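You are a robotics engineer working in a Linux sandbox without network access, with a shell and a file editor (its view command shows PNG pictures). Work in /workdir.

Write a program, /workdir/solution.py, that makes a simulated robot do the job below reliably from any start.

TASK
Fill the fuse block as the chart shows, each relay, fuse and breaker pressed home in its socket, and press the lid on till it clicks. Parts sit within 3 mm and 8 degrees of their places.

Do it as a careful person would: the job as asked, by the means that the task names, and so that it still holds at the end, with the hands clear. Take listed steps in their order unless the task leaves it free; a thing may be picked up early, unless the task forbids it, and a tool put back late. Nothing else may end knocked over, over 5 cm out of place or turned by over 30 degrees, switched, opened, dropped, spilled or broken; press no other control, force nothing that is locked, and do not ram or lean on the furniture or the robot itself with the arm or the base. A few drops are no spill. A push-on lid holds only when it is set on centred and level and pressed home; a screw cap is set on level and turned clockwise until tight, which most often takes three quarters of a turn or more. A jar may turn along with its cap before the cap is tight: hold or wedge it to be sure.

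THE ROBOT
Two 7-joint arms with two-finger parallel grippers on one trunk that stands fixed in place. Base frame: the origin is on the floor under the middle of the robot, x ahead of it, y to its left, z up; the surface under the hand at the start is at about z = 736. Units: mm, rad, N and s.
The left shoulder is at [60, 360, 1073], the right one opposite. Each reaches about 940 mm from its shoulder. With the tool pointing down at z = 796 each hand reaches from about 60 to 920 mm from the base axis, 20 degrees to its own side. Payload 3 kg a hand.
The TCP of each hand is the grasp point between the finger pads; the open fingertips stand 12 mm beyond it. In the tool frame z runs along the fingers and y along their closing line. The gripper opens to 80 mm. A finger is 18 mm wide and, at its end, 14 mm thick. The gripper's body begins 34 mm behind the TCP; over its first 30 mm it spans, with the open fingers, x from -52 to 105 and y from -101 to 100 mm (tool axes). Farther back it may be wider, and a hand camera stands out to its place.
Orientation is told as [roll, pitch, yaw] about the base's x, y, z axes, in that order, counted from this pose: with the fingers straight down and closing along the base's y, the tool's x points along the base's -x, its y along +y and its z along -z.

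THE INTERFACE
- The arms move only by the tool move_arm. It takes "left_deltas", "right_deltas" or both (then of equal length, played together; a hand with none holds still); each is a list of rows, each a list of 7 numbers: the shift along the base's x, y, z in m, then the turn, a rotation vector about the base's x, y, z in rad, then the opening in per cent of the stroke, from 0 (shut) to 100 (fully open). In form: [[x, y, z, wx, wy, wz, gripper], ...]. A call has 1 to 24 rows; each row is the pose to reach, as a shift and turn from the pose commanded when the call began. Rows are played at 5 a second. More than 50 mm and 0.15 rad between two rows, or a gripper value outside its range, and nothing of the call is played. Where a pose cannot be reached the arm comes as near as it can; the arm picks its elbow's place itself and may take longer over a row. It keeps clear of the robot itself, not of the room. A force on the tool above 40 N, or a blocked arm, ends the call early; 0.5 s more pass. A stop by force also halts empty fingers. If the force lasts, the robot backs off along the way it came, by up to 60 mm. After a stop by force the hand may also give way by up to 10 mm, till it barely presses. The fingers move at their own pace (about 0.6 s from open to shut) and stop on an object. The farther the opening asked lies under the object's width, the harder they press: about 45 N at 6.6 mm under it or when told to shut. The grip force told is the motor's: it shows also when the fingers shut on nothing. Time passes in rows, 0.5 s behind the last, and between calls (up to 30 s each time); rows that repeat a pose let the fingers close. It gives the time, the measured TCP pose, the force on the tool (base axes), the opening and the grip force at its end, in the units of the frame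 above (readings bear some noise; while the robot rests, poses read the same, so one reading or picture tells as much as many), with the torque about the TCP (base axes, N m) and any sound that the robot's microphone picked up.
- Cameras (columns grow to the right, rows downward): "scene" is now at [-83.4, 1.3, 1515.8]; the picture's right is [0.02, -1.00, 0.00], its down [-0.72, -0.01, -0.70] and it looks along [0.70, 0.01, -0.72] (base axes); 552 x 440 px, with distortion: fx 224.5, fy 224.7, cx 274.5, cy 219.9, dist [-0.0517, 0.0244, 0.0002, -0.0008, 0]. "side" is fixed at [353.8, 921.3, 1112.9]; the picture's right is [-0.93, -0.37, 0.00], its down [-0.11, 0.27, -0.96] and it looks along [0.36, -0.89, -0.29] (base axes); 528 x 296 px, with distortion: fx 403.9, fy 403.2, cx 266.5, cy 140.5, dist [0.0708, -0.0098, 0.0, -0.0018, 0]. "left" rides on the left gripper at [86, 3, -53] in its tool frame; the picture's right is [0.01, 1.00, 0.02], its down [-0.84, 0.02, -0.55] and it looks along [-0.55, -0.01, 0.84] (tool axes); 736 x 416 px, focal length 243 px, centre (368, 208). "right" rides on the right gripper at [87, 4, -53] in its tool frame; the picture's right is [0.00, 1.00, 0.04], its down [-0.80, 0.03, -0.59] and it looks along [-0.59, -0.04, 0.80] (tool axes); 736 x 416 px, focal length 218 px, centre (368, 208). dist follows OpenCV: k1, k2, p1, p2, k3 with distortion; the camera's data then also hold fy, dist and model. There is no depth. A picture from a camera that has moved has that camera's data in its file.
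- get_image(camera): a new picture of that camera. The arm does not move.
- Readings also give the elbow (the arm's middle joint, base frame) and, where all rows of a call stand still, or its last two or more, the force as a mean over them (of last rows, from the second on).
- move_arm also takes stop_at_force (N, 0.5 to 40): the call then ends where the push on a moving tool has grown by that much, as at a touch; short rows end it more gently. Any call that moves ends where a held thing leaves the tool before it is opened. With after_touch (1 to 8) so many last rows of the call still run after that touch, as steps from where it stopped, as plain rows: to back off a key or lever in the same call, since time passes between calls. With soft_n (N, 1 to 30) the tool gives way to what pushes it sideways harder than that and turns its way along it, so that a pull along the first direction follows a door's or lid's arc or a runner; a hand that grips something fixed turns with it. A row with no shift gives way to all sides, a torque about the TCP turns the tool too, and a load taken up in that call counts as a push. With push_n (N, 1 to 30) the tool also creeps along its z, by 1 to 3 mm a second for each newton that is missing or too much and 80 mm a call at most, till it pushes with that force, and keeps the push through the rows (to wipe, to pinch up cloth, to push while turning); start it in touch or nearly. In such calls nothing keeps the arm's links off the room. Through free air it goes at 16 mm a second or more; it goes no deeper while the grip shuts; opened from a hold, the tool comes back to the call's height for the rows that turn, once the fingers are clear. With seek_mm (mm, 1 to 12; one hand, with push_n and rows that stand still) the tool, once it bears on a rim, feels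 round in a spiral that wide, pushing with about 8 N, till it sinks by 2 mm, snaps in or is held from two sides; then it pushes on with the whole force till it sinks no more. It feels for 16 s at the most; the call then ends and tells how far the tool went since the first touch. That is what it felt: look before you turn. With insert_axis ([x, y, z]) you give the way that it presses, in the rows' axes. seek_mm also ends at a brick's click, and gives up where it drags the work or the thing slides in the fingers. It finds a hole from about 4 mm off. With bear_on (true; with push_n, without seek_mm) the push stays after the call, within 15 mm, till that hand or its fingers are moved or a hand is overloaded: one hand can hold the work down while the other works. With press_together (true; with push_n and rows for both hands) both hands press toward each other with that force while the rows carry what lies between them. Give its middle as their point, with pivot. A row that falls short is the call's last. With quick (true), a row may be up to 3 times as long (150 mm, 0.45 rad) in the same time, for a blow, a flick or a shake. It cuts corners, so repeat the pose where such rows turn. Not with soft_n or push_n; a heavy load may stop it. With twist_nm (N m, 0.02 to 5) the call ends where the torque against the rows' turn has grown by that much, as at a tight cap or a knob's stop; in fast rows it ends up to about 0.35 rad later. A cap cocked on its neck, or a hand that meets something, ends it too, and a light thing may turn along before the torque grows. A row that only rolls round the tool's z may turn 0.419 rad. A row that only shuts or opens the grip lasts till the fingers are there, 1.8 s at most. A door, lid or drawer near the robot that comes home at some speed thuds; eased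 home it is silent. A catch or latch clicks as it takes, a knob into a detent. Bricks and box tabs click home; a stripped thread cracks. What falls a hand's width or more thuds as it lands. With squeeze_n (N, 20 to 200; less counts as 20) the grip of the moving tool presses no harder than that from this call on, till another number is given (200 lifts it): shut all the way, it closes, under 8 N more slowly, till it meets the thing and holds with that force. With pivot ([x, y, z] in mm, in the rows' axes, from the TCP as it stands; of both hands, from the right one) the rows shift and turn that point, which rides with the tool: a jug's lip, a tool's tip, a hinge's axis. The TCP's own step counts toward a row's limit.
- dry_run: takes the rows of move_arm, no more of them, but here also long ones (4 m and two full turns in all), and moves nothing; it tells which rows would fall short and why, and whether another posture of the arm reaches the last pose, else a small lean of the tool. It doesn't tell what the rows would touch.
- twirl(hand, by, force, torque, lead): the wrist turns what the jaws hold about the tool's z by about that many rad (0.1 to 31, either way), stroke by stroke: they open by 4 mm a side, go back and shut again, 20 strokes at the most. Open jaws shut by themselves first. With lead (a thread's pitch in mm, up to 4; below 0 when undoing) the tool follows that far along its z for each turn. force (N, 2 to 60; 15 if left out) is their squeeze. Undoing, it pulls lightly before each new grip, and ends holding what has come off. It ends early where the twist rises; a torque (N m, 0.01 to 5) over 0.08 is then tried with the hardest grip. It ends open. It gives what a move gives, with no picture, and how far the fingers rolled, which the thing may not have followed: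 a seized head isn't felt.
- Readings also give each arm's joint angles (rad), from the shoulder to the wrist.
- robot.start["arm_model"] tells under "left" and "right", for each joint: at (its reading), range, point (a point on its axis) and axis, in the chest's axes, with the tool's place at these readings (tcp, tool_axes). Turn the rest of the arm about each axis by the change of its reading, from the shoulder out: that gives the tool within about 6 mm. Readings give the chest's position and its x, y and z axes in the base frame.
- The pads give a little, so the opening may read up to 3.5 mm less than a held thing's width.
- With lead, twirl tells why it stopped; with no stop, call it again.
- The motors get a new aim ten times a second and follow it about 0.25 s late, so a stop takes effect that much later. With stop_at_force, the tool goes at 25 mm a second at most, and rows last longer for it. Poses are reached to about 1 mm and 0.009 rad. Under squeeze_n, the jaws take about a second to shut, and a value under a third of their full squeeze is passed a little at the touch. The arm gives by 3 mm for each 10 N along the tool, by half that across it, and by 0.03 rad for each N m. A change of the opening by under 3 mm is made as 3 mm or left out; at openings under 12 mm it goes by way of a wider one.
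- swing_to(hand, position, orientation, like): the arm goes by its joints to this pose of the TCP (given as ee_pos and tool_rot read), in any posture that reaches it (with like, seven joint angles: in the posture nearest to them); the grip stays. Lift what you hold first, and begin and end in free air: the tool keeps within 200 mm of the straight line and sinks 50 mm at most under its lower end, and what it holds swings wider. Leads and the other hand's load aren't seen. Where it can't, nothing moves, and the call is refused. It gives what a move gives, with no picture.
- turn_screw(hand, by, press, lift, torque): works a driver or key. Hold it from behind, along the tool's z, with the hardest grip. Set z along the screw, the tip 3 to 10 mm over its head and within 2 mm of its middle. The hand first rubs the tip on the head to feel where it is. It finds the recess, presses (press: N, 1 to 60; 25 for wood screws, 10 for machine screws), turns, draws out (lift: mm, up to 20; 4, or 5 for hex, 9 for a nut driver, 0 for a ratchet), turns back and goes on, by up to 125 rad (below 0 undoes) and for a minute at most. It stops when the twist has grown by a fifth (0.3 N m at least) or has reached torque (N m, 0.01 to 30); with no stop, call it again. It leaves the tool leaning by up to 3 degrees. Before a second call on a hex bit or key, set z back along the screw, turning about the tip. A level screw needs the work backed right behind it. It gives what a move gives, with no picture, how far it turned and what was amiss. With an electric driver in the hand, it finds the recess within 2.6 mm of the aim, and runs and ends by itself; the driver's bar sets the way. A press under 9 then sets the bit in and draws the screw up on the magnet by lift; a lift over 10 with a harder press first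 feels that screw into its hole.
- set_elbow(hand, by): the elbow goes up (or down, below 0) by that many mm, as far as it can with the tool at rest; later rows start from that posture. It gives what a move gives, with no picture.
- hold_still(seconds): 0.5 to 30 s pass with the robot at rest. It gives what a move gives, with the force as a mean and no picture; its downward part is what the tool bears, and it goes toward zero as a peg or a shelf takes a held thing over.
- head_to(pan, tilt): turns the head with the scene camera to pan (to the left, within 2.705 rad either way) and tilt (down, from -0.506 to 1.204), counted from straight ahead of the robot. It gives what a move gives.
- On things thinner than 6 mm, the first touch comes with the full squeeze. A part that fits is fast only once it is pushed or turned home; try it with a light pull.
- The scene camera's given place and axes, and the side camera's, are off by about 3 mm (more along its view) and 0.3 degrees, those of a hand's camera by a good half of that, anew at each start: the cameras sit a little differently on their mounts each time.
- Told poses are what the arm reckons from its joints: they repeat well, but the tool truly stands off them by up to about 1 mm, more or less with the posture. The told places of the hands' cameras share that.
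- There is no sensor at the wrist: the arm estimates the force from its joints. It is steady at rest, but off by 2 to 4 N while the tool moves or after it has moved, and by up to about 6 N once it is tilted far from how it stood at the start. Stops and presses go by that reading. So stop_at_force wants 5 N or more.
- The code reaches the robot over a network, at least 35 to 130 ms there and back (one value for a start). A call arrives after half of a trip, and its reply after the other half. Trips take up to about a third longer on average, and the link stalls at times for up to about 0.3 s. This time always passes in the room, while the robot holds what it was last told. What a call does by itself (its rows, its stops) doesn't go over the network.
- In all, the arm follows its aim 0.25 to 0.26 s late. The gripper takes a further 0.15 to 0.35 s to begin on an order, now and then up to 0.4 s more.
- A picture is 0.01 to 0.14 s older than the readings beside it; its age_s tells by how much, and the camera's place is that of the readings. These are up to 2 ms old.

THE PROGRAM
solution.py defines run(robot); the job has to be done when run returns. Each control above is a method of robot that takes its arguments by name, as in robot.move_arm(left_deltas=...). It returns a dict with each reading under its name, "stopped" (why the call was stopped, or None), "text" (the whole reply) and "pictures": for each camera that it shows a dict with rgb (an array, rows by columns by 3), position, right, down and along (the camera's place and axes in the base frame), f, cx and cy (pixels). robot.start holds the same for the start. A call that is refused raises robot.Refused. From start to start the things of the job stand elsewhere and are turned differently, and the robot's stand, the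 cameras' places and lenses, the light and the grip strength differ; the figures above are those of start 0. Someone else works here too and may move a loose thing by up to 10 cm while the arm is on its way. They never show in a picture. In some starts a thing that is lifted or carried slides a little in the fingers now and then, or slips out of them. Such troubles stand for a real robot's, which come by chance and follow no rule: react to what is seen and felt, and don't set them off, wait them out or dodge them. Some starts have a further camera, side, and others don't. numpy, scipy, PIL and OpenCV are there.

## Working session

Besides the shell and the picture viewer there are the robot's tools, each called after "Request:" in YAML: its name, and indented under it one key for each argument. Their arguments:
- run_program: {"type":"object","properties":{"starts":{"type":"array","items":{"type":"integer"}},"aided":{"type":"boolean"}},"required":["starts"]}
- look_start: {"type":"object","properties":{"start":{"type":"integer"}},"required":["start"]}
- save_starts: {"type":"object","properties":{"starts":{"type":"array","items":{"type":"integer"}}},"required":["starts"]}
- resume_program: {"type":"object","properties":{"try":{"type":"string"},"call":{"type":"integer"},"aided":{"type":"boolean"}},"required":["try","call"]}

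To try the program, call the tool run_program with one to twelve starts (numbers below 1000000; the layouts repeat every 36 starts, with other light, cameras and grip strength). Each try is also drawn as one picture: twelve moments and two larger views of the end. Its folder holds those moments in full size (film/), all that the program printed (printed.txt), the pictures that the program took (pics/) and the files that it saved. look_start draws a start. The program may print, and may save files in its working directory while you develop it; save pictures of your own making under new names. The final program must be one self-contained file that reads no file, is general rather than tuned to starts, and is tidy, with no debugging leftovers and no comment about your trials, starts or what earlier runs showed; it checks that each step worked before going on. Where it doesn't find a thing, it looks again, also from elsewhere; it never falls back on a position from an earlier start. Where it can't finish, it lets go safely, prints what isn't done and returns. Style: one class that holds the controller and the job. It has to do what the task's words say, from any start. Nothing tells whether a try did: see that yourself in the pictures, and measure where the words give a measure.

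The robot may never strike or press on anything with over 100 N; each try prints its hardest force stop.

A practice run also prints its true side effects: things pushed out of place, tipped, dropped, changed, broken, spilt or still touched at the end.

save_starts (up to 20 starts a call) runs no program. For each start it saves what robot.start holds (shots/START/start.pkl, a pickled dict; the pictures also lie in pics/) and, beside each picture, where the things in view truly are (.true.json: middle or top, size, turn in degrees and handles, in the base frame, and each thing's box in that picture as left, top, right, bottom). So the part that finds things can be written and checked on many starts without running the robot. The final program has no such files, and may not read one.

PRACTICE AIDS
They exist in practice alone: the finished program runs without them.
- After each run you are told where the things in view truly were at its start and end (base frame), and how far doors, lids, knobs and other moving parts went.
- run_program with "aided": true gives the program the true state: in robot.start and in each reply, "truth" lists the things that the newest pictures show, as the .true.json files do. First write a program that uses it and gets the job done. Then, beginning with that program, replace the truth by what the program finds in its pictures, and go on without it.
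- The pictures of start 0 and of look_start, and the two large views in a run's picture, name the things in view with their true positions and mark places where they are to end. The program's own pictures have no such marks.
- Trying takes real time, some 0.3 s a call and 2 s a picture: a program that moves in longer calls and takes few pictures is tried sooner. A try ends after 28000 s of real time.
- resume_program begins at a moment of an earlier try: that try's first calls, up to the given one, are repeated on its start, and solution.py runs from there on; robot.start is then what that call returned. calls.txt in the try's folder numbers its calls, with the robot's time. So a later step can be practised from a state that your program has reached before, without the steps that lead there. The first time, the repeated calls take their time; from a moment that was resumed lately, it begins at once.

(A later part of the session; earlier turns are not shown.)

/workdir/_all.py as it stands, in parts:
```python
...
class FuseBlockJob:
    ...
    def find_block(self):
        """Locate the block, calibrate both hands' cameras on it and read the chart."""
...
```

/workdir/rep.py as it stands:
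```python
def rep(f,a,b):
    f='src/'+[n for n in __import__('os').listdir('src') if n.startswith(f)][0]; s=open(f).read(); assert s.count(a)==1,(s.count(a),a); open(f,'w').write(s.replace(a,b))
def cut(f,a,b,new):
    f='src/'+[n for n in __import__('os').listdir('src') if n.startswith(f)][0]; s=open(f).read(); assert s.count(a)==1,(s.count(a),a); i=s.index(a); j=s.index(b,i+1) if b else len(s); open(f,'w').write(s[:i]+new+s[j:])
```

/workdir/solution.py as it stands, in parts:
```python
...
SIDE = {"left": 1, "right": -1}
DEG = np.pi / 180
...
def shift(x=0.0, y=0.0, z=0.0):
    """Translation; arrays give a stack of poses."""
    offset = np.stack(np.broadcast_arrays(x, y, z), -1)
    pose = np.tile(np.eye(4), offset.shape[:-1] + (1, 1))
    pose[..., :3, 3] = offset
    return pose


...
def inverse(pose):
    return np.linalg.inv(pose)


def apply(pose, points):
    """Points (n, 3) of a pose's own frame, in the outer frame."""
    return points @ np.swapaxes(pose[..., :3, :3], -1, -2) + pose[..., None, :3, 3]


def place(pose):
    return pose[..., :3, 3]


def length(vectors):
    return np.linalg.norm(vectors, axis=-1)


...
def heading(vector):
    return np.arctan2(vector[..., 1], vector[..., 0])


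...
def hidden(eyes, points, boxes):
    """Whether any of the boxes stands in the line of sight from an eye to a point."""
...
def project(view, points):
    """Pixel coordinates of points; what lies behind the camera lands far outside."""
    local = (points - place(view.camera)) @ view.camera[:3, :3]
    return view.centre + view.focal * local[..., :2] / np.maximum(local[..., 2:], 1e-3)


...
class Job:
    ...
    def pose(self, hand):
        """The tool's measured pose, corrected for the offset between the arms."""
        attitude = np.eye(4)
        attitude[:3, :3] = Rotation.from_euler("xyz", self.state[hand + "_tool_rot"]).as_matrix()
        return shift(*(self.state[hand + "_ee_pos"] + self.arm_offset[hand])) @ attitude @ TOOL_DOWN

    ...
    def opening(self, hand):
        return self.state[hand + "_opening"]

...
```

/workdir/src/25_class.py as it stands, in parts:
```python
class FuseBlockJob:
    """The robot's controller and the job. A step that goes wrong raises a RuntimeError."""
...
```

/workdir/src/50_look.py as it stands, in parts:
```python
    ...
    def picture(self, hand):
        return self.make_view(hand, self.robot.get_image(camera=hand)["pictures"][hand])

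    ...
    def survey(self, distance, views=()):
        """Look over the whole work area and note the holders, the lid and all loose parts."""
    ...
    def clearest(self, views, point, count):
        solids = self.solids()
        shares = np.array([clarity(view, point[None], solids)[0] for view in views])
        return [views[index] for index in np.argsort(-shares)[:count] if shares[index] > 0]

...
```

```bash
cd /workdir && cat src/40_plan.py src/50_look.py
```

```text
    # ------------------------------------------------------------------ planning

    def gripper(self, hand, opening):
        """Boxes round the fingers, the palm, the camera and the wrist, in the tool's frame."""
        x, y, z = place(self.mount[hand])
        fingers = [box(9, side * (opening / 2 + np.array(across)), along) for side in (-1, 1)
                   for across, along in (((0, 14.5), FINGERTIP), ((0, 25), (-36, -12)))]
        return np.array(fingers + [
            box(22, 104, (-50, -34)), box(33, 104, (-100, -50)), box((-54, 0), 17, (-90, -48)),
            box((0, x + 27), (y - 27, y + 27), (-105, z + 3)), box(50, 50, (-280, -100))])

    def body(self, hand):
        """Boxes round a hand and what it holds, in the tool's frame."""
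        held = boxes_of(filter(None, [self.held[hand]]))
        return np.concatenate([self.gripper(hand, self.opening(hand)), held])

    def solids(self, without=None):
        """Boxes round all that stands on the table, except the loose parts."""
        things = [socket for socket in self.sockets if socket.filled] + self.lids
        return np.concatenate([self.fixtures, boxes_of(t for t in things if t is not without)])

    def clutter(self, without=None):
        loose = boxes_of(part for part in self.parts if part is not without)
        return np.concatenate([self.solids(without), loose])

    def obstacles(self, hand):
        return np.concatenate([self.clutter(), self.pose(OTHER[hand]) @ self.body(OTHER[hand])])

    def choose(self, hand, goals, costs, body, obstacles, room=1.0, before=shift(z=HOVER), margin=0.12):
        """The cheapest goal that is free and in reach, as is the pose before it; else None.

        The answer holds the joint angles for the pose before.
        """
        in_range = length(place(goals @ shift(z=-207)) - self.shoulder(hand)) < 810
        order = [index for index in np.argsort(costs) if in_range[index] and costs[index] < np.inf]
        for first in range(0, len(order), 150):
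            batch = np.array(order[first:first + 150])
            boxes = goals[batch, None] @ body
            gaps = np.minimum(clearance(boxes, obstacles), clearance(before @ boxes, obstacles))
            free = (gaps >= room) & (lowest(boxes) > self.ground[2, 3])
            if not free.any():
                continue
            batch = batch[free]
            joints, reached = self.solve(hand, goals[batch], margin=margin)
            joints, approached = self.solve(hand, before @ goals[batch], joints)
            total = (costs[batch] + 0.1 * np.abs(joints - self.joints(hand)).max(1)
                     - 0.05 * np.minimum(gaps[free], 8))
            if np.any(reached & approached):
                best = np.where(reached & approached, total, np.inf).argmin()
                return Record(hand=hand, index=batch[best], goal=goals[batch[best]],
                              joints=joints[best], cost=total[best])
        return None

    def plan_seating(self, hand, socket, grip):
        """How a hand with the given grip reaches a socket, either way round."""
        goals = socket.pose @ turn(z=[0, np.pi]) @ grip
        body = self.gripper(hand, grip_width(socket.shape, grip))
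        return self.choose(hand, goals, np.zeros(2), body, self.solids(*self.lids), -1, margin=0.3)

    def seating_grips(self, socket):
        """For each hand, the grips with which it can fill a socket; leaning ones only at need."""
        tiers = ([0, 10, -10, 20, -20],) if socket.shape.name == "lid" else ([0], [10, -10], [20, -20])
        for pitches in tiers:
            grips = top_grips(socket.shape, np.multiply(pitches, DEG))
            usable = {hand: grips[[bool(self.plan_seating(hand, socket, grip)) for grip in grips]]
                      for hand in HANDS}
            if any(map(len, usable.values())):
                break
        return usable

    def plan_grip(self, hand, thing, grips):
        """The best way for a hand to take a thing with one of the given grips."""
        goals = thing.pose @ grips
        steep = -goals[:, 2, 2] > np.cos(53 * DEG)
        widths = grip_width(thing.shape, grips).round(1)
        support = lowest(boxes_of([thing])[:1])
        for play, width in product((13, 6), np.unique(widths[steep])):
            body = self.gripper(hand, width + play)
            options = goals[steep & (widths == width)]
            back = np.maximum(0, support + 1.2 - lowest(options[:, None] @ body[:4])) / -options[:, 2, 2]
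            options = options @ shift(z=-back)
            costs = np.arccos(-options[:, 2, 2].clip(-1, 1)) + np.linspace(0, 0.5, len(options))
            costs[back > 14] = np.inf
            way = self.choose(hand, options, self.varied(costs, thing), body, self.clutter(thing))
            if way:
                way.width, way.play = width, play
                return way
        return None

    def plan_pick(self, thing, seating):
        """A way to take a thing: to seat it at once, to pass it on, or else to move it."""
        for purpose, hand in product(("seat", "pass", "move"), self.nearest_hands(place(thing.pose))):
            if purpose == "pass" and (thing.shape.name == "lid" or not len(seating[OTHER[hand]])):
                continue
            grips = {"pass": side_grips, "move": carrying_grips}.get(purpose)
            way = self.plan_grip(hand, thing, grips(thing.shape) if grips else seating[hand])
            if way:
                way.purpose = purpose
                return way
        return None

    def plan_slide(self, thing):
        """A way to slide a thing nearer or into the open, with the shut fingertips on its top."""
        hand = self.nearest_hands(place(thing.pose))[0]
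        own, solids, clutter = boxes_of([thing]), self.solids(thing), self.clutter(thing)
        bearings, spans = grid(np.arange(24) * 15 * DEG + heading(self.ground[:, 0]), (25, 50, 80, 110))
        slides = turn(z=bearings) @ shift(spans) @ turn(z=-bearings)
        tracks = np.linspace(np.eye(4), slides, 12, axis=1)
        gaps = clearance(tracks[:, :, None] @ own, solids, 60)
        ends = place(slides @ thing.pose)
        costs = (0.004 * spans - 0.02 * gaps[:, -1]
                 + 0.02 * np.maximum(0, length((ends - self.shoulder(hand))[:, :2]) - 770)
                 + 0.4 * np.maximum(0, np.minimum(gaps[:, 0], 1) - gaps.min(1))
                 - 0.06 * clearance(tracks[:, 3:, None] @ own, clutter[len(solids):], 10).min(1))
        costs = self.varied(costs, thing)

        yaw, pitch = grid(np.arange(24) * 15 * DEG + heading(self.ground[:, 0]), np.arange(-20, 51, 10) * DEG)
        tips = facing(yaw, pitch) @ shift(7 * np.sign(pitch), 0, -FINGERTIP)
        body, top = self.gripper(hand, 0), 1 / np.abs(inverse(own[0])[:3, 2]).max()
        spot = place(thing.pose) + top * UP
        if thing.shape.name == "lid":
            sides = apply(thing.pose, np.array([(40, 0, top), (-40, 0, top), (0, 65, top), (0, -65, top)]))
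            spot = sides[length(sides - self.shoulder(hand)).argmin()]
        starts = shift(*spot) @ tips
        for index in np.argsort(costs)[:30]:
            swept = tracks[index, ::-2, None, None] @ starts[:, None] @ body
            leans = np.where(clearance(swept, clutter).min(0) > 1, np.abs(pitch), np.inf)
            way = self.choose(hand, starts, self.varied(leans, thing), body, clutter)
            if way and self.solve(hand, tracks[index] @ way.goal, way.joints, 0.06)[1].all():
                way.slide = slides[index]
                return way
        return None

    def varied(self, costs, thing):
        """Costs that differ from the last time if something has gone wrong at a thing's place."""
        return costs + 0.25 * self.setbacks_at(thing) * self.chance.random(len(costs))

    def setbacks_at(self, thing):
        return sum(length(spot - place(thing.pose)) < 20 for spot in self.setbacks)

    # ------------------------------------------------------------------ looking

    def make_view(self, hand, picture):
        told = shift(*picture["position"])
        told[:3, :3] = np.transpose([picture["right"], picture["down"], picture["along"]])
        view = Record(hand=hand, told=told, focal=picture["f"], rgb=picture["rgb"],
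                      centre=np.array([picture["cx"], picture["cy"]]) - 0.5,
                      grey=picture["rgb"].mean(2, dtype=np.float32))
        self.correct(view)
        fingers = project(view, place(self.pose(hand) @ shift(9, 0, FINGERTIP)))
        view.limit = np.array([view.grey.shape[1], fingers[1]]) - 8
        if self.neutral:
            develop(view, self.neutral[hand])
        return view

    def correct(self, view):
        view.camera = shift(*self.arm_offset[view.hand]) @ view.told @ self.mount_error[view.hand]

    def picture(self, hand):
        return self.make_view(hand, self.robot.get_image(camera=hand)["pictures"][hand])

    def look(self, hand, target, distance, yaw=None, pitch=0.0, apart_from=None):
        """A view of a point from as steeply above it as the arm allows.

        The tool keeps near the given yaw and pitch, and the camera apart from another view's.
        """
        rings = [turn(z=np.arange(12) * 30 * DEG) @ turn(y=slant * DEG) for slant in (15, 30, 45, 60)]
        directions = np.vstack([UP, *[ring[:, :3, 2] for ring in rings]])
        eyes = target + distance * directions
        around = target + np.array([(0, 0, 0), (9, 9, 0), (9, -9, 0), (-9, 9, 0), (-9, -9, 0)])
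        costs = np.arccos(directions[:, 2]) + 3 * hidden(eyes[:, None], around, self.solids()).mean(1)
        if apart_from:
            costs += 4 * np.maximum(0, 0.5 - length(directions - unit(place(apart_from.camera) - target)))

        which, yaws, pitches, leans = grid(
            range(len(eyes)), np.arange(-180, 180, 20) * DEG, (-0.35, 0, 0.35), (0, 0.45))
        bearing = heading(target - self.shoulder(hand))
        tools = turn(leans * np.sin(bearing), -leans * np.cos(bearing)) @ facing(yaws, pitches)
        cameras = tools @ self.mount[hand]
        tools = shift(*(eyes[which] - place(cameras)).T) @ tools
        sight = -(directions[which, None] @ cameras[:, :3, :3])[:, 0]
        off_centre = sight[:, :2] / np.maximum(sight[:, 2:], 0.01) - (0, -0.25)
        framed = (np.abs(off_centre) < (0.45, 0.27)).all(1)
        costs = costs[which] + 0.3 * leans + 0.3 * length(off_centre) + 0.15 * np.abs(pitches - pitch)
        if yaw is not None:
            costs += 2 * (1 - np.cos(yaws - yaw)) + 2 * np.abs(pitches - pitch)
        self.go(hand, tools[framed], costs[framed])
        return self.picture(hand)

    def calibrate(self, views):
        """Fit the block's pose and size, the cameras' mounts and the offset between the arms."""
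        guesses = [find_print(view) for view in views]
        rough = best_of(guesses)
        sightings = [sight_sockets(view, guess.pose, guess.scale)
                     for view, guess in zip(views, guesses)]
        spread = np.r_[[30] * 3, 0.1, 0.1, [1.5] * 3, ([2] * 3 + [0.004] * 3) * 2]

        def residuals(unknowns):
            values = unknowns * spread
            self.scale = rough.scale + values[4]
            self.ground = (rough.pose @ shift(*values[:3] - BLOCK_HEIGHT * UP) @ turn(z=values[3]))
            for hand, error in zip(HANDS, values[8:].reshape(2, 6)):
                self.arm_offset[hand] = SIDE[hand] * values[5:8] / 2
                self.mount_error[hand] = shift(*error[:3]) @ turn(*error[3:])
            errors = [0.5 * unknowns]
            for view, (places, pixels) in zip(views, sightings):
                self.correct(view)
                errors.append(project(view, apply(self.block_top(), self.scale * places)) - pixels)
            return np.concatenate(errors, axis=None)

        for _ in range(2):
            solution = least_squares(residuals, np.zeros(len(spread)), loss="soft_l1", f_scale=0.5)
            errors = residuals(solution.x)[len(spread):]
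            sightings = [sight_sockets(view, self.block_top(), self.scale) for view in views]
        if len(errors) < 8 * len(views) or np.median(np.abs(errors)) > 0.6:
            raise RuntimeError("the views of the block do not agree")
        for hand in HANDS:
            tops = [flatten(view, view.rgb, self.block_top(), *lattice(55, 85, 5))
                    for view in views if view.hand == hand]
            self.neutral[hand] = np.median(tops, (0, 1, 2))
        for view in views:
            develop(view, self.neutral[view.hand])

    def block_top(self):
        return self.ground @ shift(z=self.scale * BLOCK_HEIGHT)

    def read_chart(self, views):
        """Find the chart behind the block and note what it shows for each socket."""
        chart = find_chart(views, self.ground)
        if chart.score < 0.3:
            raise RuntimeError("the chart is not in sight")
        shapes = {name: make_part(name, self.scale) for name in PARTS}
        beside_text = np.array(list(product((-5, 0, 5), (-25, 25), [0])))
        self.sockets = []
        for style, x, y in SOCKETS:
            cell = chart.pose @ stretch(chart.shape.scale) @ shift(CHART_ZOOM * x, CHART_ZOOM * y)
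            tint = tint_at(views, apply(cell, beside_text))
            shape = shapes["breaker" if style == "fuse" and length(tint) < 0.25 else style]
            seat = self.block_top() @ shift(self.scale * x, self.scale * y, shape.half[2])
            self.sockets.append(Record(shape=shape, pose=seat, tint=tint, filled=False))
        return chart

    def find_holder(self, side, views):
        shape = make_shape([stretch(self.scale) @ HOLDER_BOXES[side]], GREY, 22)
        x, y, yaw = grid(np.arange(-150, 100, 8), np.arange(190, 380, 8), np.arange(-12, 13, 4) * DEG)
        views = self.clearest(views, place(self.ground @ shift(0, 270 * SIDE[side], 50)), 4)
        return fit(shape, self.ground @ shift(x, SIDE[side] * y) @ turn(z=yaw), views, 2 * LEVEL)

    def find_lid(self, views):
        """The best match of the lid at the largest black patches over the table."""
        shape, pitch = make_lid(self.scale), 10
        points = top_points(self.ground @ WORK_AREA, pitch) + 2 * shape.half[2] * UP
        weights = np.array([clarity(view, points - 5 * UP, self.fixtures) for view in views])
        black = [sample(view.paints[BLACK], project(view, points)) for view in views]
        black = ndimage.gaussian_filter((weights * black).sum(0) / (weights.sum(0) + 0.05), 4)
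        matches = []
        for _ in range(3):
            spot = points.reshape(-1, 3)[black.argmax()]
            black[length(points - spot) < 80] = 0
            guesses = resting_poses(shape, spot - 2 * shape.half[2] * UP, 48, 8, ATTITUDES[:1])
            matches.append(fit(shape, guesses, self.clearest(views, spot + 20 * UP, 3) or views, 2 * LEVEL))
            if matches[-1].score > 0.45:
                break
        return best_of(matches)

    def inspect_lid(self):
        """Look at the lid from two sides, and farther around if it is not where it was."""
        target = place(self.lids.pop().pose) + 25 * UP
        hand = self.take_turn(target)
        for distance in (240, 330, 330):
            first = self.look(hand, target, distance)
            lid = self.find_lid([first, self.look(hand, target, distance, apart_from=first)])
            moved = length((place(lid.pose) - target)[:2])
            if lid.score > 0.35 and moved < 40:
                break
            if moved < 250:
                target = place(lid.pose) + 25 * UP
        self.lids = [lid]
        return lid

    def inspect(self, target, distance=155, radius=50):
        """Look at a place from two sides. Returns the loose parts there, the nearest first."""
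        hand = self.take_turn(target)
        first = self.look(hand, target, distance)
        views = [first, self.look(hand, target, distance, apart_from=first)]
        found = self.find_parts(views, target, radius)
        self.parts = found + [
            part for part in self.parts if length(place(part.pose) - target) > 15
            and clearance(boxes_of([part])[None, :1], boxes_of(found))[0] > -3]
        return sorted(found, key=lambda part: length(place(part.pose) - target))

    def survey(self, distance, views=()):
        """Look over the whole work area and note the holders, the lid and all loose parts."""
        views = list(views)
        for hand in HANDS:
            self.park(OTHER[hand])
            for x, y, yaw in ((-210, 130, 0), (-160, 400, 0), (120, 400, 0), (-30, 135, 0),
                              (140, 130, np.pi)):
                target = place(self.ground @ shift(x, SIDE[hand] * y, 8))
                views.append(self.look(hand, target, distance, heading(self.ground[:, 0]) + yaw, 0.35))
        if not self.surfaces:
            holders = boxes_of([self.find_holder(side, views) for side in HANDS])
            self.surfaces = [self.ground @ WORK_AREA, self.fixtures[0], *holders]
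            self.fixtures = np.concatenate([self.fixtures, holders])
        self.lids = []
        self.lids = [self.find_lid(views)]
        self.parts = self.find_parts(views, place(self.ground), np.inf)

    def measure_grip(self, hand, views):
        """Find how a thing has slid and turned between the pads. Returns the score of the match."""
        held, tool = self.held[hand], self.pose(hand)
        x, z, pitch = grid(np.arange(-9, 10, 3), np.arange(-9, 10, 3), np.arange(-3, 4) * 3.5)
        guesses = turn(y=pitch / length(held.shape.half)) @ held.pose
        guesses[:, :3, 3] = place(shift(x, 0, z) @ held.pose)
        freedom = FREE[[0, 2, 4]] @ np.kron(np.eye(2), tool[:3, :3].T)
        match = fit(held.shape, tool @ guesses, views, freedom)
        if match.score > 0.25:
            held.pose = inverse(tool) @ match.pose
        return match.score

    def clearest(self, views, point, count):
        solids = self.solids()
        shares = np.array([clarity(view, point[None], solids)[0] for view in views])
        return [views[index] for index in np.argsort(-shares)[:count] if shares[index] > 0]

    def identify(self, spot, views, on_holder):
        """The part that best explains what the views show at a spot on a surface."""
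        shapes = {socket.shape.name: socket.shape for socket in self.sockets}.values()
        around = place(shift(*spot) @ shift(*grid((-8, 0, 8), (-8, 0, 8), [6])))[None]
        paints = np.mean([[sample(paint, project(view, around)) for paint in view.paints]
                          for view in views], 0).max((1, 2))
        matches = []
        for shape in [shape for shape in shapes if paints[shape.paint] >= 0.6 * paints.max()]:
            guesses = resting_poses(shape, spot, 12, 4, ATTITUDES)
            guesses[:, 0, 2, 3] -= shape.travel * on_holder
            matches.append(fit(shape, guesses, views, LEVEL))
        if best_of(matches).score < 0.55 and len(views) > 1:
            for level in [match for match in matches if match.score > best_of(matches).score - 0.15]:
                roll, pitch, yaw, rise = grid(*[(-0.35, 0, 0.35)] * 2, np.arange(4) * np.pi / 2, (2, 6, 10))
                guesses = turn(roll, pitch) @ turn(z=yaw) @ level.pose
                guesses[:, :3, 3] = place(level.pose) + rise[:, None] * UP
                leaning = fit(level.shape, guesses, views, FREE)
                leaning.score -= 0.1
                matches.append(leaning)
        part = best_of(matches)
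        part.tint = tint_at(views, apply(part.pose, part.shape.points[len(part.shape.steps):][:8]))
        return part

    def find_parts(self, views, centre, radius):
        """The loose parts that the views show near a point."""
        solids = self.solids()
        matches = []
        for index, surface in enumerate(self.surfaces):
            points = top_points(surface, 3) + 3 * UP
            near = length((points - centre)[..., :2]) < radius
            if not near.any():
                continue
            odd = oddness(views, points, solids)
            unexplained = ndimage.gaussian_filter(odd, 1.3) * near
            while unexplained.max() > 0.55:
                spot = points.reshape(-1, 3)[(unexplained + 0.01 * ndimage.uniform_filter(odd, 9)).argmax()]
                unexplained[length(points - spot) < 15] = 0
                part = self.identify(spot - 3 * UP, self.clearest(views, spot, 3) or views[:1], index > 1)
                under = hidden(points + 60 * UP, points - 2 * UP, boxes_of([part])[:1])
                sunk = -clearance(boxes_of([part])[None, :1], solids)[0]
                if part.score > 0.3 and sunk < 7 and odd[under].sum() > 0.6 * under.sum():
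                    under = hidden(points + 60 * UP, points - 2 * UP, boxes_of([part]))
                    unexplained[ndimage.binary_dilation(under, iterations=3)] = 0
                    matches.append(part)
        parts = []
        for part in sorted(matches, key=lambda match: -match.score):
            if clearance(boxes_of([part])[None, :1], boxes_of(parts))[0] > -4:
                parts.append(part)
        return parts
```

```bash
cd /workdir && cat src/60_act.py src/70_job.py; cat sim.py simall.sh dev.py rep.py
```

```text
    # ------------------------------------------------------------------ handling things

    def take(self, hand, shape, pose, width):
        """Shut the fingers on a thing, which they centre and square. Returns whether it is there."""
        self.move(hand, opening=0)
        if abs(self.opening(hand) - width) > 3.5:
            return False
        inside = inverse(self.pose(hand)) @ pose
        across = inside[:3, np.abs(inside[1, :3]).argmax()]
        squared = turn(*np.cross(across * np.sign(across[1]), (0, 1, 0))) @ inside
        squared[:3, 3] = place(inside) * (1, 0, 1)
        self.held[hand] = Record(shape=shape, pose=squared, width=width)
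        return True

    def release(self, hand, play):
        self.held[hand] = None
        self.move(hand, opening=self.opening(hand) + play)

    def pick(self, thing, way):
        hand = way.hand
        self.park(OTHER[hand])
        self.travel(hand, shift(z=HOVER) @ way.goal, way.joints)
        taken = (self.move(hand, shift(z=35) @ way.goal, way.width + way.play, step=20)
                 and self.move(hand, way.goal, step=5, stop_at_force=12)
                 and self.take(hand, thing.shape, thing.pose, way.width))
        if not taken:
            self.move(hand, opening=max(way.width, self.opening(hand)) + 6)
            self.rise(hand)
            raise RuntimeError(f"the {hand} hand did not get hold of the {thing.shape.name}")
        self.parts = [part for part in self.parts if part is not thing]
        self.lids = [lid for lid in self.lids if lid is not thing]
        self.move(hand, shift(z=HOVER) @ way.goal, step=20)
        self.check_grip(hand)

    def lay_down(self, hand):
        """Put what a hand holds on a free spot that both hands reach, a part on its side."""
        held = self.held[hand]
        if held.shape.name == "lid":
            attitudes, awkward = ATTITUDES[:1], np.zeros(1)
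        else:
            tilt, roll = grid(np.arange(0, 181, 15) * DEG, np.arange(4) * np.pi / 2)
            attitudes, awkward = turn(y=tilt) @ turn(z=roll), 10 * np.abs(np.cos(tilt))
        tools = attitudes @ inverse(held.pose)
        body = np.concatenate([self.gripper(hand, held.width + 16), boxes_of([held])])
        bottoms = lowest(tools[:, None] @ body)
        awkward += lowest(attitudes[:, None] @ held.shape.boxes) - bottoms
        tool = (shift(z=self.ground[2, 3] + 1 - bottoms) @ tools)[awkward.argmin()]

        x, y, yaw = grid(np.arange(360, 640, 25), np.arange(-200, 201, 25), np.arange(12) * 30 * DEG)
        spots = shift(x, y, self.ground[2, 3])
        depth = place(inverse(self.ground) @ spots)[:, 0]
        room = clearance(spots[:, None] @ box(1, 1, (0, 20)), self.clutter(), 150)
        costs = 0.002 * np.abs(y) + 0.004 * np.abs(depth + 220) - 0.015 * room - 0.4 * np.cos(2 * yaw)
        costs[depth < length(held.shape.half) - 350] = np.inf
        way = self.choose(hand, shift(x, y) @ turn(z=yaw) @ tool, costs, body, self.clutter(), 6)
        if not way:
            raise RuntimeError(f"there is no free spot for the {held.shape.name}")
        self.park(OTHER[hand])
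        self.travel(hand, shift(z=HOVER) @ way.goal, way.joints)
        if self.move(hand, shift(z=18) @ way.goal, step=25):
            self.move(hand, way.goal, step=3, stop_at_force=8)
        self.leave(held.shape, self.pose(hand) @ held.pose)
        self.release(hand, 16)
        self.rise(hand)

    def slide(self, thing, way):
        hand = way.hand
        self.park(OTHER[hand])
        self.travel(hand, shift(z=HOVER) @ way.goal, way.joints)
        self.move(hand, shift(z=25) @ way.goal, opening=0, step=15)
        self.move(hand, shift(z=-5) @ way.goal, step=2, stop_at_force=6)
        on_top = abs(self.pose(hand)[2, 3] - way.goal[2, 3]) < 12
        if on_top:
            pressing = shift(z=-2) @ self.pose(hand)
            self.move(hand, pressing)
            self.move(hand, way.slide @ pressing, step=5, stop_at_force=15)
            thing.pose = shift(*(place(self.pose(hand)) - place(pressing))[:2]) @ thing.pose
        self.rise(hand)
        if not on_top:
            raise RuntimeError(f"the fingertips did not get onto the {thing.shape.name}")

    def plan_taking(self, giver, grips):
        """How the other hand takes the part that a hand offers, coming along the part's axis."""
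        held = self.held[giver]
        part = self.pose(giver) @ held.pose
        width = grip_width(held.shape, grips[0])
        before = shift(*70 * part[:3, 2])
        way = self.choose(OTHER[giver], part @ grips, 0.05 * grips[:, 2, 3],
                          self.gripper(OTHER[giver], width + 12),
                          self.pose(giver) @ self.gripper(giver, held.width), -0.5, before)
        if not way:
            raise RuntimeError(f"the {held.shape.name} sits badly in the {giver} hand")
        way.width, way.before = width, before @ way.goal
        return way

    def hand_over(self, giver, grips):
        """Pass a part to the other hand, which takes it from the top with one of the given grips."""
        taker, held = OTHER[giver], self.held[giver]
        x, z = grid(np.arange(420, 561, 20), self.ground[2, 3] + np.array([115, 135, 160]))
        offers = shift(x, 0, z) @ turn(x=-SIDE[giver] * 55 * DEG) @ facing(-SIDE[giver] * 90 * DEG)
        both = np.concatenate([self.body(giver), *[
            held.pose @ grip @ self.gripper(taker, STROKE) for grip in grips[:2]]])
        costs = 0.01 * np.abs(place(inverse(self.ground) @ offers)[:, 0] + 190) + 0.03 * z
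        offer = self.choose(giver, offers, costs, both, self.clutter(), 15, np.eye(4))
        if not offer:
            raise RuntimeError("there is no room to pass a part on")
        self.travel(giver, offer.goal, offer.joints)
        way = self.plan_taking(giver, grips)
        self.travel(taker, way.before, way.joints)
        self.move(taker, way.goal @ shift(z=-40), opening=50, step=10)
        self.check_grip(giver)
        self.measure_grip(giver, [self.picture(hand) for hand in HANDS])
        way = self.plan_taking(giver, grips[(way.goal[:3, 0] @ (self.pose(giver) @ held.pose @ grips)[:, :3, 0].T) > 0])
        taken = (self.move(taker, way.goal @ shift(z=-20), way.width + 12, step=10)
                 and self.move(taker, way.goal, step=5, stop_at_force=10)
                 and self.take(taker, held.shape, self.pose(giver) @ held.pose, way.width))
        leaving = giver if taken else taker
        self.release(leaving, 14)
        self.move(leaving, self.pose(leaving) @ shift(z=-40), step=15)
        if not taken:
            raise RuntimeError(f"the {taker} hand did not get the {held.shape.name} from the other")
        self.check_grip(taker)
        self.measure_grip(taker, [self.picture(hand) for hand in HANDS])
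        self.move(giver, self.pose(giver) @ shift(z=-60), STROKE)
        self.park(giver)

    def press_home(self, hand, socket):
        """Feel a held thing into its socket and press it until it snaps in."""
        held = self.held[hand]
        way = self.plan_seating(hand, socket, inverse(held.pose))
        if not way:
            raise RuntimeError(f"the {held.shape.name} sits badly in the {hand} hand")
        self.travel(hand, shift(z=HOVER) @ way.goal, way.joints)
        self.move(hand, shift(z=held.shape.travel + 12) @ way.goal, step=20)
        self.check_grip(hand)
        self.picture(hand)
        self.move(hand, shift(z=held.shape.travel + 2) @ way.goal, step=4, stop_at_force=10)
        self.check_grip(hand)
        self.move(hand, rest=3, push_n=28, seek_mm=5, insert_axis=[0, 0, -1])
        socket.filled = "snap" in str(self.state.get("heard"))
        if socket.filled:
            self.release(hand, 6)
        self.rise(hand)
        self.check_grip(hand)
        if not socket.filled:
            raise RuntimeError(f"the {held.shape.name} did not snap in")

    def advance(self, thing, socket):
        """Bring a thing into its socket, or else to where it can be taken better."""
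        seating = self.seating_grips(socket)
        way = self.plan_pick(thing, seating)
        if not way:
            way = self.plan_slide(thing)
            if not way:
                raise RuntimeError(f"the {thing.shape.name} cannot be reached")
            self.setbacks.append(place(thing.pose))
            self.slide(thing, way)
            return
        self.pick(thing, way)
        if way.purpose == "move":
            self.lay_down(way.hand)
        elif way.purpose == "pass":
            self.hand_over(way.hand, seating[OTHER[way.hand]])
            self.press_home(OTHER[way.hand], socket)
        else:
            self.press_home(way.hand, socket)

    # ------------------------------------------------------------------ the job

    def find_block(self):
        """Locate the block, calibrate both hands' cameras on it and read the chart."""
        rough = best_of([find_print(view) for view in self.first_views])
        self.ground = rough.pose @ shift(z=-BLOCK_HEIGHT)
        unknown_back = [box((200, 600), 450, (0, 140)), box((260, 600), 450, (140, 340))]
        self.fixtures = self.ground @ [box(450, 650, (0, 70)), *unknown_back]
        for hand in sorted(HANDS, key=lambda hand: -SIDE[hand] * self.pose(hand)[1, 3]):
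            self.park(hand)
        block_views, chart_views = [], []
        for hand in HANDS:
            self.park(OTHER[hand])
            bearing = heading(place(rough.pose) - self.shoulder(hand))
            for yaw, pitch in ((-170, 0.35), (-90, 0), (70, 0), (0, 0.35), (0, -0.35)):
                self.look(hand, place(rough.pose) + 30 * UP, 160, bearing + SIDE[hand] * yaw * DEG, pitch)
                self.state = self.robot.hold_still(seconds=0.5)
                block_views.append(self.picture(hand))
            x = np.arange(-60.0, -300, -20)
            self.go(hand, rough.pose @ shift(x, SIDE[hand] * 100, 220) @ facing(0, -50 * DEG), -x)
            chart_views.append(self.picture(hand))
        self.calibrate(block_views)
        for view in chart_views:
            self.correct(view)
            develop(view, self.neutral[view.hand])
        chart = self.read_chart(chart_views)
        self.fixtures = np.concatenate([self.ground @ stretch(self.scale) @ BLOCK_BOXES,
                                        [chart.pose @ stretch(chart.shape.scale) @ box(144, 199, (-120, 2))]])
        return block_views

    def socket_for(self, part):
        """The empty socket that the chart gives a part; fuses go by their hue."""
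        sockets = [socket for socket in self.sockets if socket.shape is part.shape and not socket.filled]
        if part.shape.name != "fuse" or not sockets:
            return next(iter(sockets), None)
        socket = min(sockets, key=lambda socket: length(unit(socket.tint) - unit(part.tint)))
        return socket

    def attempt(self, step, thing):
        """Carry out a step; if it goes wrong, say so and free the hands."""
        spot = place(thing.pose)
        try:
            step(thing)
        except RuntimeError as setback:
            print(f"Trying again: {setback}.")
            self.setbacks.append(spot)
            for hand in HANDS:
                low = self.ground[2, 3] + HOVER - self.pose(hand)[2, 3]
                if low > 0:
                    self.rise(hand, low)
            for hand in HANDS:
                try:
                    self.check_grip(hand)
                    if self.held[hand]:
                        self.lay_down(hand)
                except RuntimeError as setback:
                    print(f"Trying again: {setback}.")

    def fit_part(self, expected):
        found = self.inspect(place(expected.pose))
        if not found:
            self.inspect(place(expected.pose), 260, 170)
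            return
        socket = self.socket_for(found[0])
        if not socket:
            self.parts = [part for part in self.parts if part is not found[0]]
            return
        self.advance(found[0], socket)

    def urgency(self, part):
        return self.setbacks_at(part), clearance(boxes_of([part])[None], self.fixtures[:1], 500)[0]

    def run(self):
        self.survey(250, self.find_block())
        surveys = [200, 300, 250]
        for _ in range(90):
            if all(socket.filled for socket in self.sockets):
                break
            if self.parts:
                self.attempt(self.fit_part, min(self.parts, key=self.urgency))
            elif surveys:
                self.survey(surveys.pop())
        shape = self.lids[0].shape
        seat = Record(shape=shape, pose=self.block_top() @ shift(z=shape.half[2] - shape.travel), filled=False)
        for _ in range(10):
            if all(socket.filled for socket in self.sockets) and not seat.filled:
                self.attempt(lambda lid: self.advance(self.inspect_lid(), seat), self.lids[0])
        for hand in HANDS:
            self.park(hand)
        missing = [socket.shape.name for socket in [*self.sockets, seat] if not socket.filled]
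        print("Not in place: " + ", ".join(missing) if missing else "The block is filled and closed.")


def run(robot):
    FuseBlockJob(robot).run()
# planner-only dry run on the true layouts
from dev import *
from tr import truth
def world(s):
    class R: start=pickle.load(open(f'shots/{s}/start.pkl','rb'))
    j=FuseBlockJob(R); T=truth(s)
    if s==25: T.append({'name': 'circuit breaker', 'centre': [739.0, 331.0, 744.0],'yaw': 8.0, 'tilt': 91, 'foot_top_z': [738.0, 750.0]})
    lid=[t for t in T if 'lid' in t['name']][0]; tz=lid['foot_top_z'][0]; k=j.scale=lid['size'][0]/206
    f=f'data/w{s}.pkl'
    if not os.path.exists(f):
        import _all; _all.ROUGH_TABLE_HEIGHT=tz+42*(k-1)
        g=[find_print(v) for v in j.first_views]; S=[sight_sockets(v,a.pose,a.scale) for v,a in zip(j.first_views,g)]
        G=shift(*np.mean([place(a.pose)[:2] for a in g],0),tz)@turn(z=np.mean([heading(a.pose[:,0]) for a in g]))
        for v,a in zip(j.first_views,g): develop(v,np.median(flatten(v,v.rgb,a.pose,*lattice(55,85,5)),(0,1)))
        H=[]
        j.ground=G; H=[place(j.find_holder(h,j.first_views).pose) for h in HANDS]
        G2=shift(*(H[0]+H[1])/2)@turn(z=heading(H[0]-H[1])-np.pi/2)@shift(38.6)
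        if length(place(G2)-place(G))<8: G=G2
        c=find_chart(j.first_views,G); pickle.dump((G,c.pose,c.shape.scale,c.score),open(f,'wb'))
    G,C,kc,sc=pickle.load(open(f,'rb')); j.ground=G; j.info=f'chart {sc:.2f} {kc:.2f} {place(inverse(G)@C).round()}'
    j.fixtures=np.concatenate([G@stretch(k)@BLOCK_BOXES,[C@stretch(kc)@box(144,199,(-120,2))],[G@shift(-38.6,255*SIDE[h])@stretch(k)@HOLDER_BOXES[h] for h in HANDS]])
    sh={n:make_part(n,k) for n in PARTS}
    for i,(st,x,y) in enumerate(SOCKETS):
        a=sh['breaker' if i in(10,14) else st]; j.sockets.append(Record(shape=a,pose=j.block_top()@shift(k*x,k*y,a.half[2]),filled=False))
    for t in T:
        n=kind(t)
        if n=='lid': a=make_lid(k); j.lids=[Record(shape=a,pose=shift(*t['centre'][:2],tz+a.half[2])@turn(z=(t['yaw']+90)*DEG))]
        elif n in sh:
            a=sh[n]
            if t['tilt']<20: P=shift(*t['centre'][:2],tz+18*k+a.half[2])@turn(z=(t['yaw']+90)*DEG)
            else: P=shift(*t['centre'][:2],max(tz+a.half[0],t['centre'][2]-1))@turn(z=(t['yaw']+90*('large' not in n))*DEG)@turn(y=-np.pi/2)@shift(z=a.travel/2)@turn(z=np.pi/2*('large' in n))
            j.parts.append(Record(shape=a,pose=P))
    return j
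def play(j):
    out=[]; state={}
    j.park=lambda h:None; j.rise=lambda *a:None; j.travel=lambda h,g,q:state.update({h:g}); j.pose=lambda h:state[h]
    j.move=lambda h,g=None,*a,**k:(g is None or state.update({h:g})) or True
    def step(p,sock):
        seat=j.seating_grips(sock); w=j.plan_pick(p,seat); c=p.shape.name[0].upper() if p.shape.name!='lid' else 'Lid'
        if not any(map(len,seat.values())): out.append('NOSEAT')
        if not w:
            w=j.plan_slide(p); j.setbacks.append(place(p.pose))
            if not w: out.append(f'{c}!{place(inverse(j.ground)@p.pose)[:2].round()}'); return
            p.pose=w.slide@p.pose; out.append(f'{c}>{length(place(w.slide)):.0f}'); return
        j.parts=[q for q in j.parts if q is not p]; j.lids=[q for q in j.lids if q is not p]
        if w.purpose=='move':
            j.held[w.hand]=Record(shape=p.shape,pose=inverse(w.goal)@p.pose,width=w.width); j.lay_down(w.hand); out.append(c+'m')
        else: sock.filled=True; out.append('.' if max(abs(g[2,0]) for h in HANDS for g in seat[h])<.1 or c=='Lid' else '/')
    for _ in range(45):
        if not j.parts: break
        p=min(j.parts,key=j.urgency)
        if j.setbacks_at(p)>2: break
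        step(p,[s for s in j.sockets if s.shape is p.shape and not s.filled][0])
    a=j.lids[0].shape; seat=Record(shape=a,pose=j.block_top()@shift(z=a.half[2]-a.travel),filled=False)
    for _ in range(6):
        if not seat.filled: step(j.lids[0],seat)
    return ('OK ' if seat.filled and not j.parts else 'FAIL ')+' '.join(out).replace('. ','.')
if __name__=='__main__':
    for s in map(int,sys.argv[1:]):
        j=world(s); t=time.time()
        try: r=play(j)
        except RuntimeError as e: r=str(e)
        print(s,j.info if os.environ.get('V') else '',r,f'{time.time()-t:.0f}s',flush=True)
(python sim.py $(seq 0 17) > /tmp/a.txt 2>&1 & python sim.py $(seq 18 35) > /tmp/b.txt 2>&1; wait); cat /tmp/a.txt /tmp/b.txt | cut -c1-220
import os; os.environ['OMP_NUM_THREADS']=os.environ['OPENBLAS_NUM_THREADS']='1'
import pickle,time,sys,ds,glob
_s=''.join(open(f).read() for f in sorted(glob.glob('src/*.py')))
if not os.path.exists('_all.py') or open('_all.py').read()!=_s: open('_all.py','w').write(_s)
from _all import *
from mont import mont
np.set_printoptions(precision=2,suppress=True,linewidth=200); cv2.setNumThreads(1)
def setup(s):
    log,truth,_=ds.load(s); log=[e for e in log if e[1]!='scene']
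    class R: start=pickle.load(open(f'shots/{s}/start.pkl','rb'))
    j=FuseBlockJob(R); V=[]
    for e in log: j.state=e[2]; V.append(j.make_view(e[1],e[3])); V[-1].tag=e[0]
    j.calibrate([v for v in V if v.tag=='cal'])
    for v in V: j.correct(v); develop(v,j.neutral[v.hand])
    return j,V,truth
def kind(t): return [n for n in('lid','chart',*PARTS) if n in t['name']][0]
def crop(v,shape,T,n=90,z=2.5,c=None):
    u=project(v,place(T) if c is None else c); im=cv2.resize(cv2.getRectSubPix(v.rgb[:,:,::-1].copy(),(n,n),tuple(np.clip(u,0,(735,415)))),None,fx=z,fy=z,interpolation=cv2.INTER_CUBIC)
    if shape is not None:
        m=len(shape.steps); eye=place(inverse(T)@v.camera); P=shape.points[:m]
        vis=(((eye-P)*shape.faces[0]).sum(1)>0)|(((eye-P)*shape.faces[1]).sum(1)>0); vis&=shape.on_body[:m]|~hidden(eye[None],P,shape.boxes[:1])
        for a,b in zip(*[((project(v,apply(T,(P+s*shape.steps)[vis]))-u)*z+n*z/2-.5)*16 for s in(-.3,.3)]): cv2.line(im,tuple(a.astype(int).tolist()),tuple(b.astype(int).tolist()),(255,0,255),1,cv2.LINE_AA,4)
    return im
def rep(f,a,b):
    f='src/'+[n for n in __import__('os').listdir('src') if n.startswith(f)][0]; s=open(f).read(); assert s.count(a)==1,(s.count(a),a); open(f,'w').write(s.replace(a,b))
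def cut(f,a,b,new):
    f='src/'+[n for n in __import__('os').listdir('src') if n.startswith(f)][0]; s=open(f).read(); assert s.count(a)==1,(s.count(a),a); i=s.index(a); j=s.index(b,i+1) if b else len(s); open(f,'w').write(s[:i]+new+s[j:])
```

```bash
cd /workdir && ls runs | tail -3; ls runs/013_start10 | head; ls runs/013_start10/pics | head -12; head -5 runs/013_start10/calls.txt | cut -c1-200; df -h . | tail -1; cat show.py mont.py
```

```text
013_start2
013_start23
013_start25
calls.txt
film
film.png
pics
printed.txt
solution.py
000_left.json
000_left.png
000_right.json
000_right.png
000_scene.json
000_scene.png
000_side.json
000_side.png
006_left.json
006_left.png
010_left.json
010_left.png
1 2.9 s swing_to
2 5.0 s swing_to
3 7.6 s swing_to
4 8.7 s hold_still
5 8.7 s get_image
/dev/vda        252G  2.1G   80G   3% /
import sys,glob,cv2
from mont import *
# usage: show.py run cols scale [crop x0,y0,x1,y1|-] names...
run,cols,sc,crop=sys.argv[1],int(sys.argv[2]),float(sys.argv[3]),sys.argv[4]
d=glob.glob(f'runs/{run}*')[0]
fs=[]
for n in sys.argv[5:]: fs+=sorted(glob.glob(f'{d}/pics/{n}*.png'))
ims=[]
for f in fs:
    i=cv2.imread(f)
    if crop!='-':
        x0,y0,x1,y1=map(int,crop.split(',')); i=i[y0:y1,x0:x1]
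    i=cv2.resize(i,None,fx=sc,fy=sc,interpolation=cv2.INTER_CUBIC if sc>1 else cv2.INTER_AREA)
    cv2.putText(i,f.split('/')[-1][:-4],(3,14),0,0.5,(0,255,255),1); ims.append(i)
mont(ims,cols,'v/a.png')
import cv2,numpy as np,sys
def mont(ims,cols,out=None):
    h=max(i.shape[0] for i in ims); w=max(i.shape[1] for i in ims)
    rows=(len(ims)+cols-1)//cols
    M=np.zeros((rows*h,cols*w,3),np.uint8)
    for k,i in enumerate(ims):
        if i.ndim==2: i=cv2.cvtColor(i,cv2.COLOR_GRAY2BGR)
        M[k//cols*h:k//cols*h+i.shape[0],k%cols*w:k%cols*w+i.shape[1]]=i
    if out: cv2.imwrite(out,M)
    return M
```

```bash
cd /workdir && cat > dbg_tail.py <<'EOF'


# ---- DEV ONLY
import time, pickle, traceback, base64, zlib, copy
np.set_printoptions(precision=1, suppress=True, linewidth=200)
_LOG = open('log.txt', 'w')
def log(*a): print(*a, file=_LOG, flush=True)
class _Rec:
    def __init__(s, r, n=0):
        s.r = r; s.n = n; s.start = r.start; s.Refused = r.Refused; s.truth = r.start.get('truth', []); s.f = open('calls.pkl', 'wb')
    def __getattr__(s, name):
        def call(**k):
            s.n += 1
            try: out = getattr(s.r, name)(**k)
            except s.r.Refused as e:
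                log(f'      #{s.n} {name} REFUSED {str(e)[:300]}'); raise
            if name == 'get_image':
                s.truth = out.get('truth', [])
                for p in out['pictures'].values(): p['n'] = s.n
            slim = {a: b for a, b in out.items() if a != 'pictures'}
            slim['pictures'] = {c: {a: b for a, b in p.items() if a != 'rgb'} for c, p in (out.get('pictures') or {}).items()}
            pickle.dump((s.n, name, k, slim), s.f); s.f.flush()
            odd = {a: b for a, b in out.items() if b and not a.startswith(('left_', 'right_', 'chest', 'head')) and a not in ('t', 'text', 'pictures', 'truth')}
            if odd: log(f'      #{s.n} {name}', str(odd)[:400])
            return out
        return call
def _brief(x):
    if isinstance(x, np.ndarray): return str(place(x)) if x.shape == (4, 4) else str(x) if x.size < 8 else f'[{len(x)}]'
    if isinstance(x, Record):
        d = vars(x); o = []
        if 'shape' in d: o.append(getattr(x.shape, 'name', 'shape'))
        if 'pose' in d: o += [str(place(x.pose)), 'ax' + str(np.round(x.pose[:3, 2], 2).tolist())]
        if 'goal' in d: o += [x.hand, str(place(x.goal)), 'z' + str(np.round(x.goal[:3, 2], 2).tolist())]
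        if 'slide' in d: o.append('slide' + str(place(x.slide)))
        if 'tint' in d: o.append(f'hue {heading(x.tint) / DEG:.0f}/{length(x.tint):.2f}')
        o += [f'{k}={d[k]:.2f}' if isinstance(d[k], (float, np.floating)) else f'{k}={d[k]}' for k in ('score', 'purpose', 'width', 'play', 'n') if k in d]
        return '<' + ' '.join(o) + '>'
    if isinstance(x, list): return '[' + ', '.join(map(_brief, x[:3])) + (f' +{len(x) - 3}' if len(x) > 3 else '') + ']'
    if isinstance(x, (float, np.floating)): return f'{x:.2f}'
    return str(x)[:60] if not isinstance(x, dict) else '{}'
def _true(j, shape, pose):
    c = place(pose @ shift(z=0 if shape.name == 'lid' else -shape.travel / 2))
    T = [t for t in j.robot.truth if 'centre' in t]
    if not T: return ''
    t = min(T, key=lambda t: length(c - t['centre'])); return f"~{t['name']} d={c - t['centre']} tilt {t.get('tilt')}"
def _crop(v, shape, T):
    n = int(min(400, 3.4 * v.focal * length(shape.half) / length(place(T) - place(v.camera)) + 30)); z = 240 / n
    u = np.clip(project(v, place(T)), 0, (735, 415)); im = cv2.resize(cv2.getRectSubPix(v.rgb[:, :, ::-1].copy(), (n, n), tuple(u)), (240, 240), interpolation=cv2.INTER_CUBIC)
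    m = len(shape.steps); eye = place(inverse(T) @ v.camera); P = shape.points[:m]
    vis = (((eye - P) * shape.faces[0]).sum(1) > 0) | (((eye - P) * shape.faces[1]).sum(1) > 0); vis &= shape.on_body[:m] | ~hidden(eye[None], P, shape.boxes[:1])
    for a, b in zip(*[np.clip(((project(v, apply(T, (P + s * shape.steps)[vis])) - u) * z + 119.5) * 16, -1e6, 1e6) for s in (-.25, .25)]):
        cv2.line(im, tuple(a.astype(int).tolist()), tuple(b.astype(int).tolist()), (255, 0, 255), 1, cv2.LINE_AA, 4)
    cv2.putText(im, str(getattr(v, 'n', 0)), (3, 14), 0, .5, (0, 255, 255)); return im
def _save(j, tag, views, shape, T):
    cv2.imwrite(f'o{j.robot.n:04d}_{tag}.jpg', np.hstack([_crop(v, shape, T) for v in views]))
_depth = [0]
def _wrap(name):
    f = getattr(FuseBlockJob, name)
    def g(j, *a, **k):
        if name in ('attempt',) and _depth[0] == 0 or name in SNAP:
            pickle.dump((j.robot.n, name, [x for x in a if not callable(x)], {x: y for x, y in vars(j).items() if x not in ('robot', 'first_views', 'state', '_views')}), open(f's{j.robot.n:04d}.pkl', 'wb'))
        pre = f"{j.state['t']:6.0f} #{j.robot.n} " + ' ' * _depth[0]
        if name in OPEN: log(pre + name, *map(_brief, [x for x in a if not callable(x)]))
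        _depth[0] += 1; t = time.process_time()
        try: r = f(j, *a, **k)
        except RuntimeError as e:
            log(pre + name, 'RAISED', e); raise
        finally: _depth[0] -= 1
        if name not in OPEN or r is not None: log(pre + name, *([] if name in OPEN else map(_brief, a)), '->', _brief(r), f'({time.process_time() - t:.1f}s)')
        if name == 'inspect' and r: log('        ', _true(j, r[0].shape, r[0].pose)); _save(j, 'i', j._views[-2:], r[0].shape, r[0].pose)
        if name == 'inspect_lid' and r: log('        ', _true(j, r.shape, r.pose)); _save(j, 'l', j._views[-2:], r.shape, r.pose)
        if name == 'take': log('         opening', j.opening(a[0]))
        if name == 'measure_grip' and j.held[a[0]]:
            h = j.held[a[0]]; log('         in hand', _brief(h), _true(j, h.shape, j.pose(a[0]) @ h.pose)); _save(j, 'g', a[1], h.shape, j.pose(a[0]) @ h.pose)
        if name == 'survey':
            for p in j.lids + j.parts: log('         ', _brief(p))
        if name == 'calibrate': log('         ground', place(j.ground), heading(j.ground[:, 0]) / DEG, j.scale, j.arm_offset, j.neutral)
        if name == 'read_chart': log('         ', [(s.shape.name[0], round(heading(s.tint) / DEG), round(float(length(s.tint)), 2)) for s in j.sockets[7:]])
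        return r
    setattr(FuseBlockJob, name, g)
OPEN = ('pick', 'hand_over', 'press_home', 'lay_down', 'slide', 'survey', 'attempt', 'find_block', 'check_sockets', 'close_lid')
SNAP = ('survey',)
for _n in OPEN + ('calibrate', 'read_chart', 'find_holder', 'find_lid', 'inspect', 'inspect_lid', 'measure_grip', 'take', 'plan_pick', 'plan_slide', 'seated'):
    if hasattr(FuseBlockJob, _n): _wrap(_n)
_mv = FuseBlockJob.make_view
def _make_view(j, hand, picture):
    v = _mv(j, hand, picture); v.n = picture.get('n', 0); j._views = getattr(j, '_views', [])[-1:] + [v]; return v
FuseBlockJob.make_view = _make_view
_print = print
def run(robot):
    try:
        if RESUME:
            n, name, args, d = pickle.loads(zlib.decompress(base64.b64decode(RESUME)))
            j = FuseBlockJob.__new__(FuseBlockJob); vars(j).update(d); j.robot = _Rec(robot, n); j.state = robot.start
            if 'left_ee_pos' not in j.state: j.state = j.robot.hold_still(seconds=0.5)
            exec(THEN, globals(), dict(j=j, args=args))
        else:
            j = FuseBlockJob(_Rec(robot)); j.run()
        log('END', j.state['t'])
    except Exception:
        log(traceback.format_exc()); print(traceback.format_exc()[-600:])
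EOF
cat > build.py <<'EOF'
# build.py [final] | [dev] | resume RUN CALL 'code'
import sys,glob,base64,zlib
s=''.join(open(f).read() for f in sorted(glob.glob('src/*.py')))
m=sys.argv[1]
if m!='final':
    s+=open('dbg_tail.py').read()
    if m=='resume':
        d=glob.glob(f'runs/{sys.argv[2]}*')[0]; f=glob.glob(f'{d}/**/s{int(sys.argv[3]):04d}.pkl',recursive=True)[0]
        s+=f"RESUME={base64.b64encode(zlib.compress(open(f,'rb').read()))!r}\nTHEN={sys.argv[4]!r}\n"
    else: s+="RESUME=None\n"
compile(s,'s','exec'); open('solution.py','w').write(s); print(len(s.splitlines()),'lines')
EOF
python - <<'EOF'
from rep import *
rep('50',"views = self.clearest(views, place(self.ground @ shift(0, 270 * SIDE[side], 50)), 4)","views = self.clearest(views, place(self.ground @ shift(0, 270 * SIDE[side], 50)), 4) or views")
rep('50',"chart.score < 0.3","chart.score < 0.42")
cut('70',"    def run(self):","        surveys = [200","""    def run(self):
        self.survey(250, self.find_block())
        self.fill()

    def fill(self):
""")
rep('70',"for _ in range(90):","for _ in range(24):")
EOF
python build.py dev
```

```text
1396 lines
```

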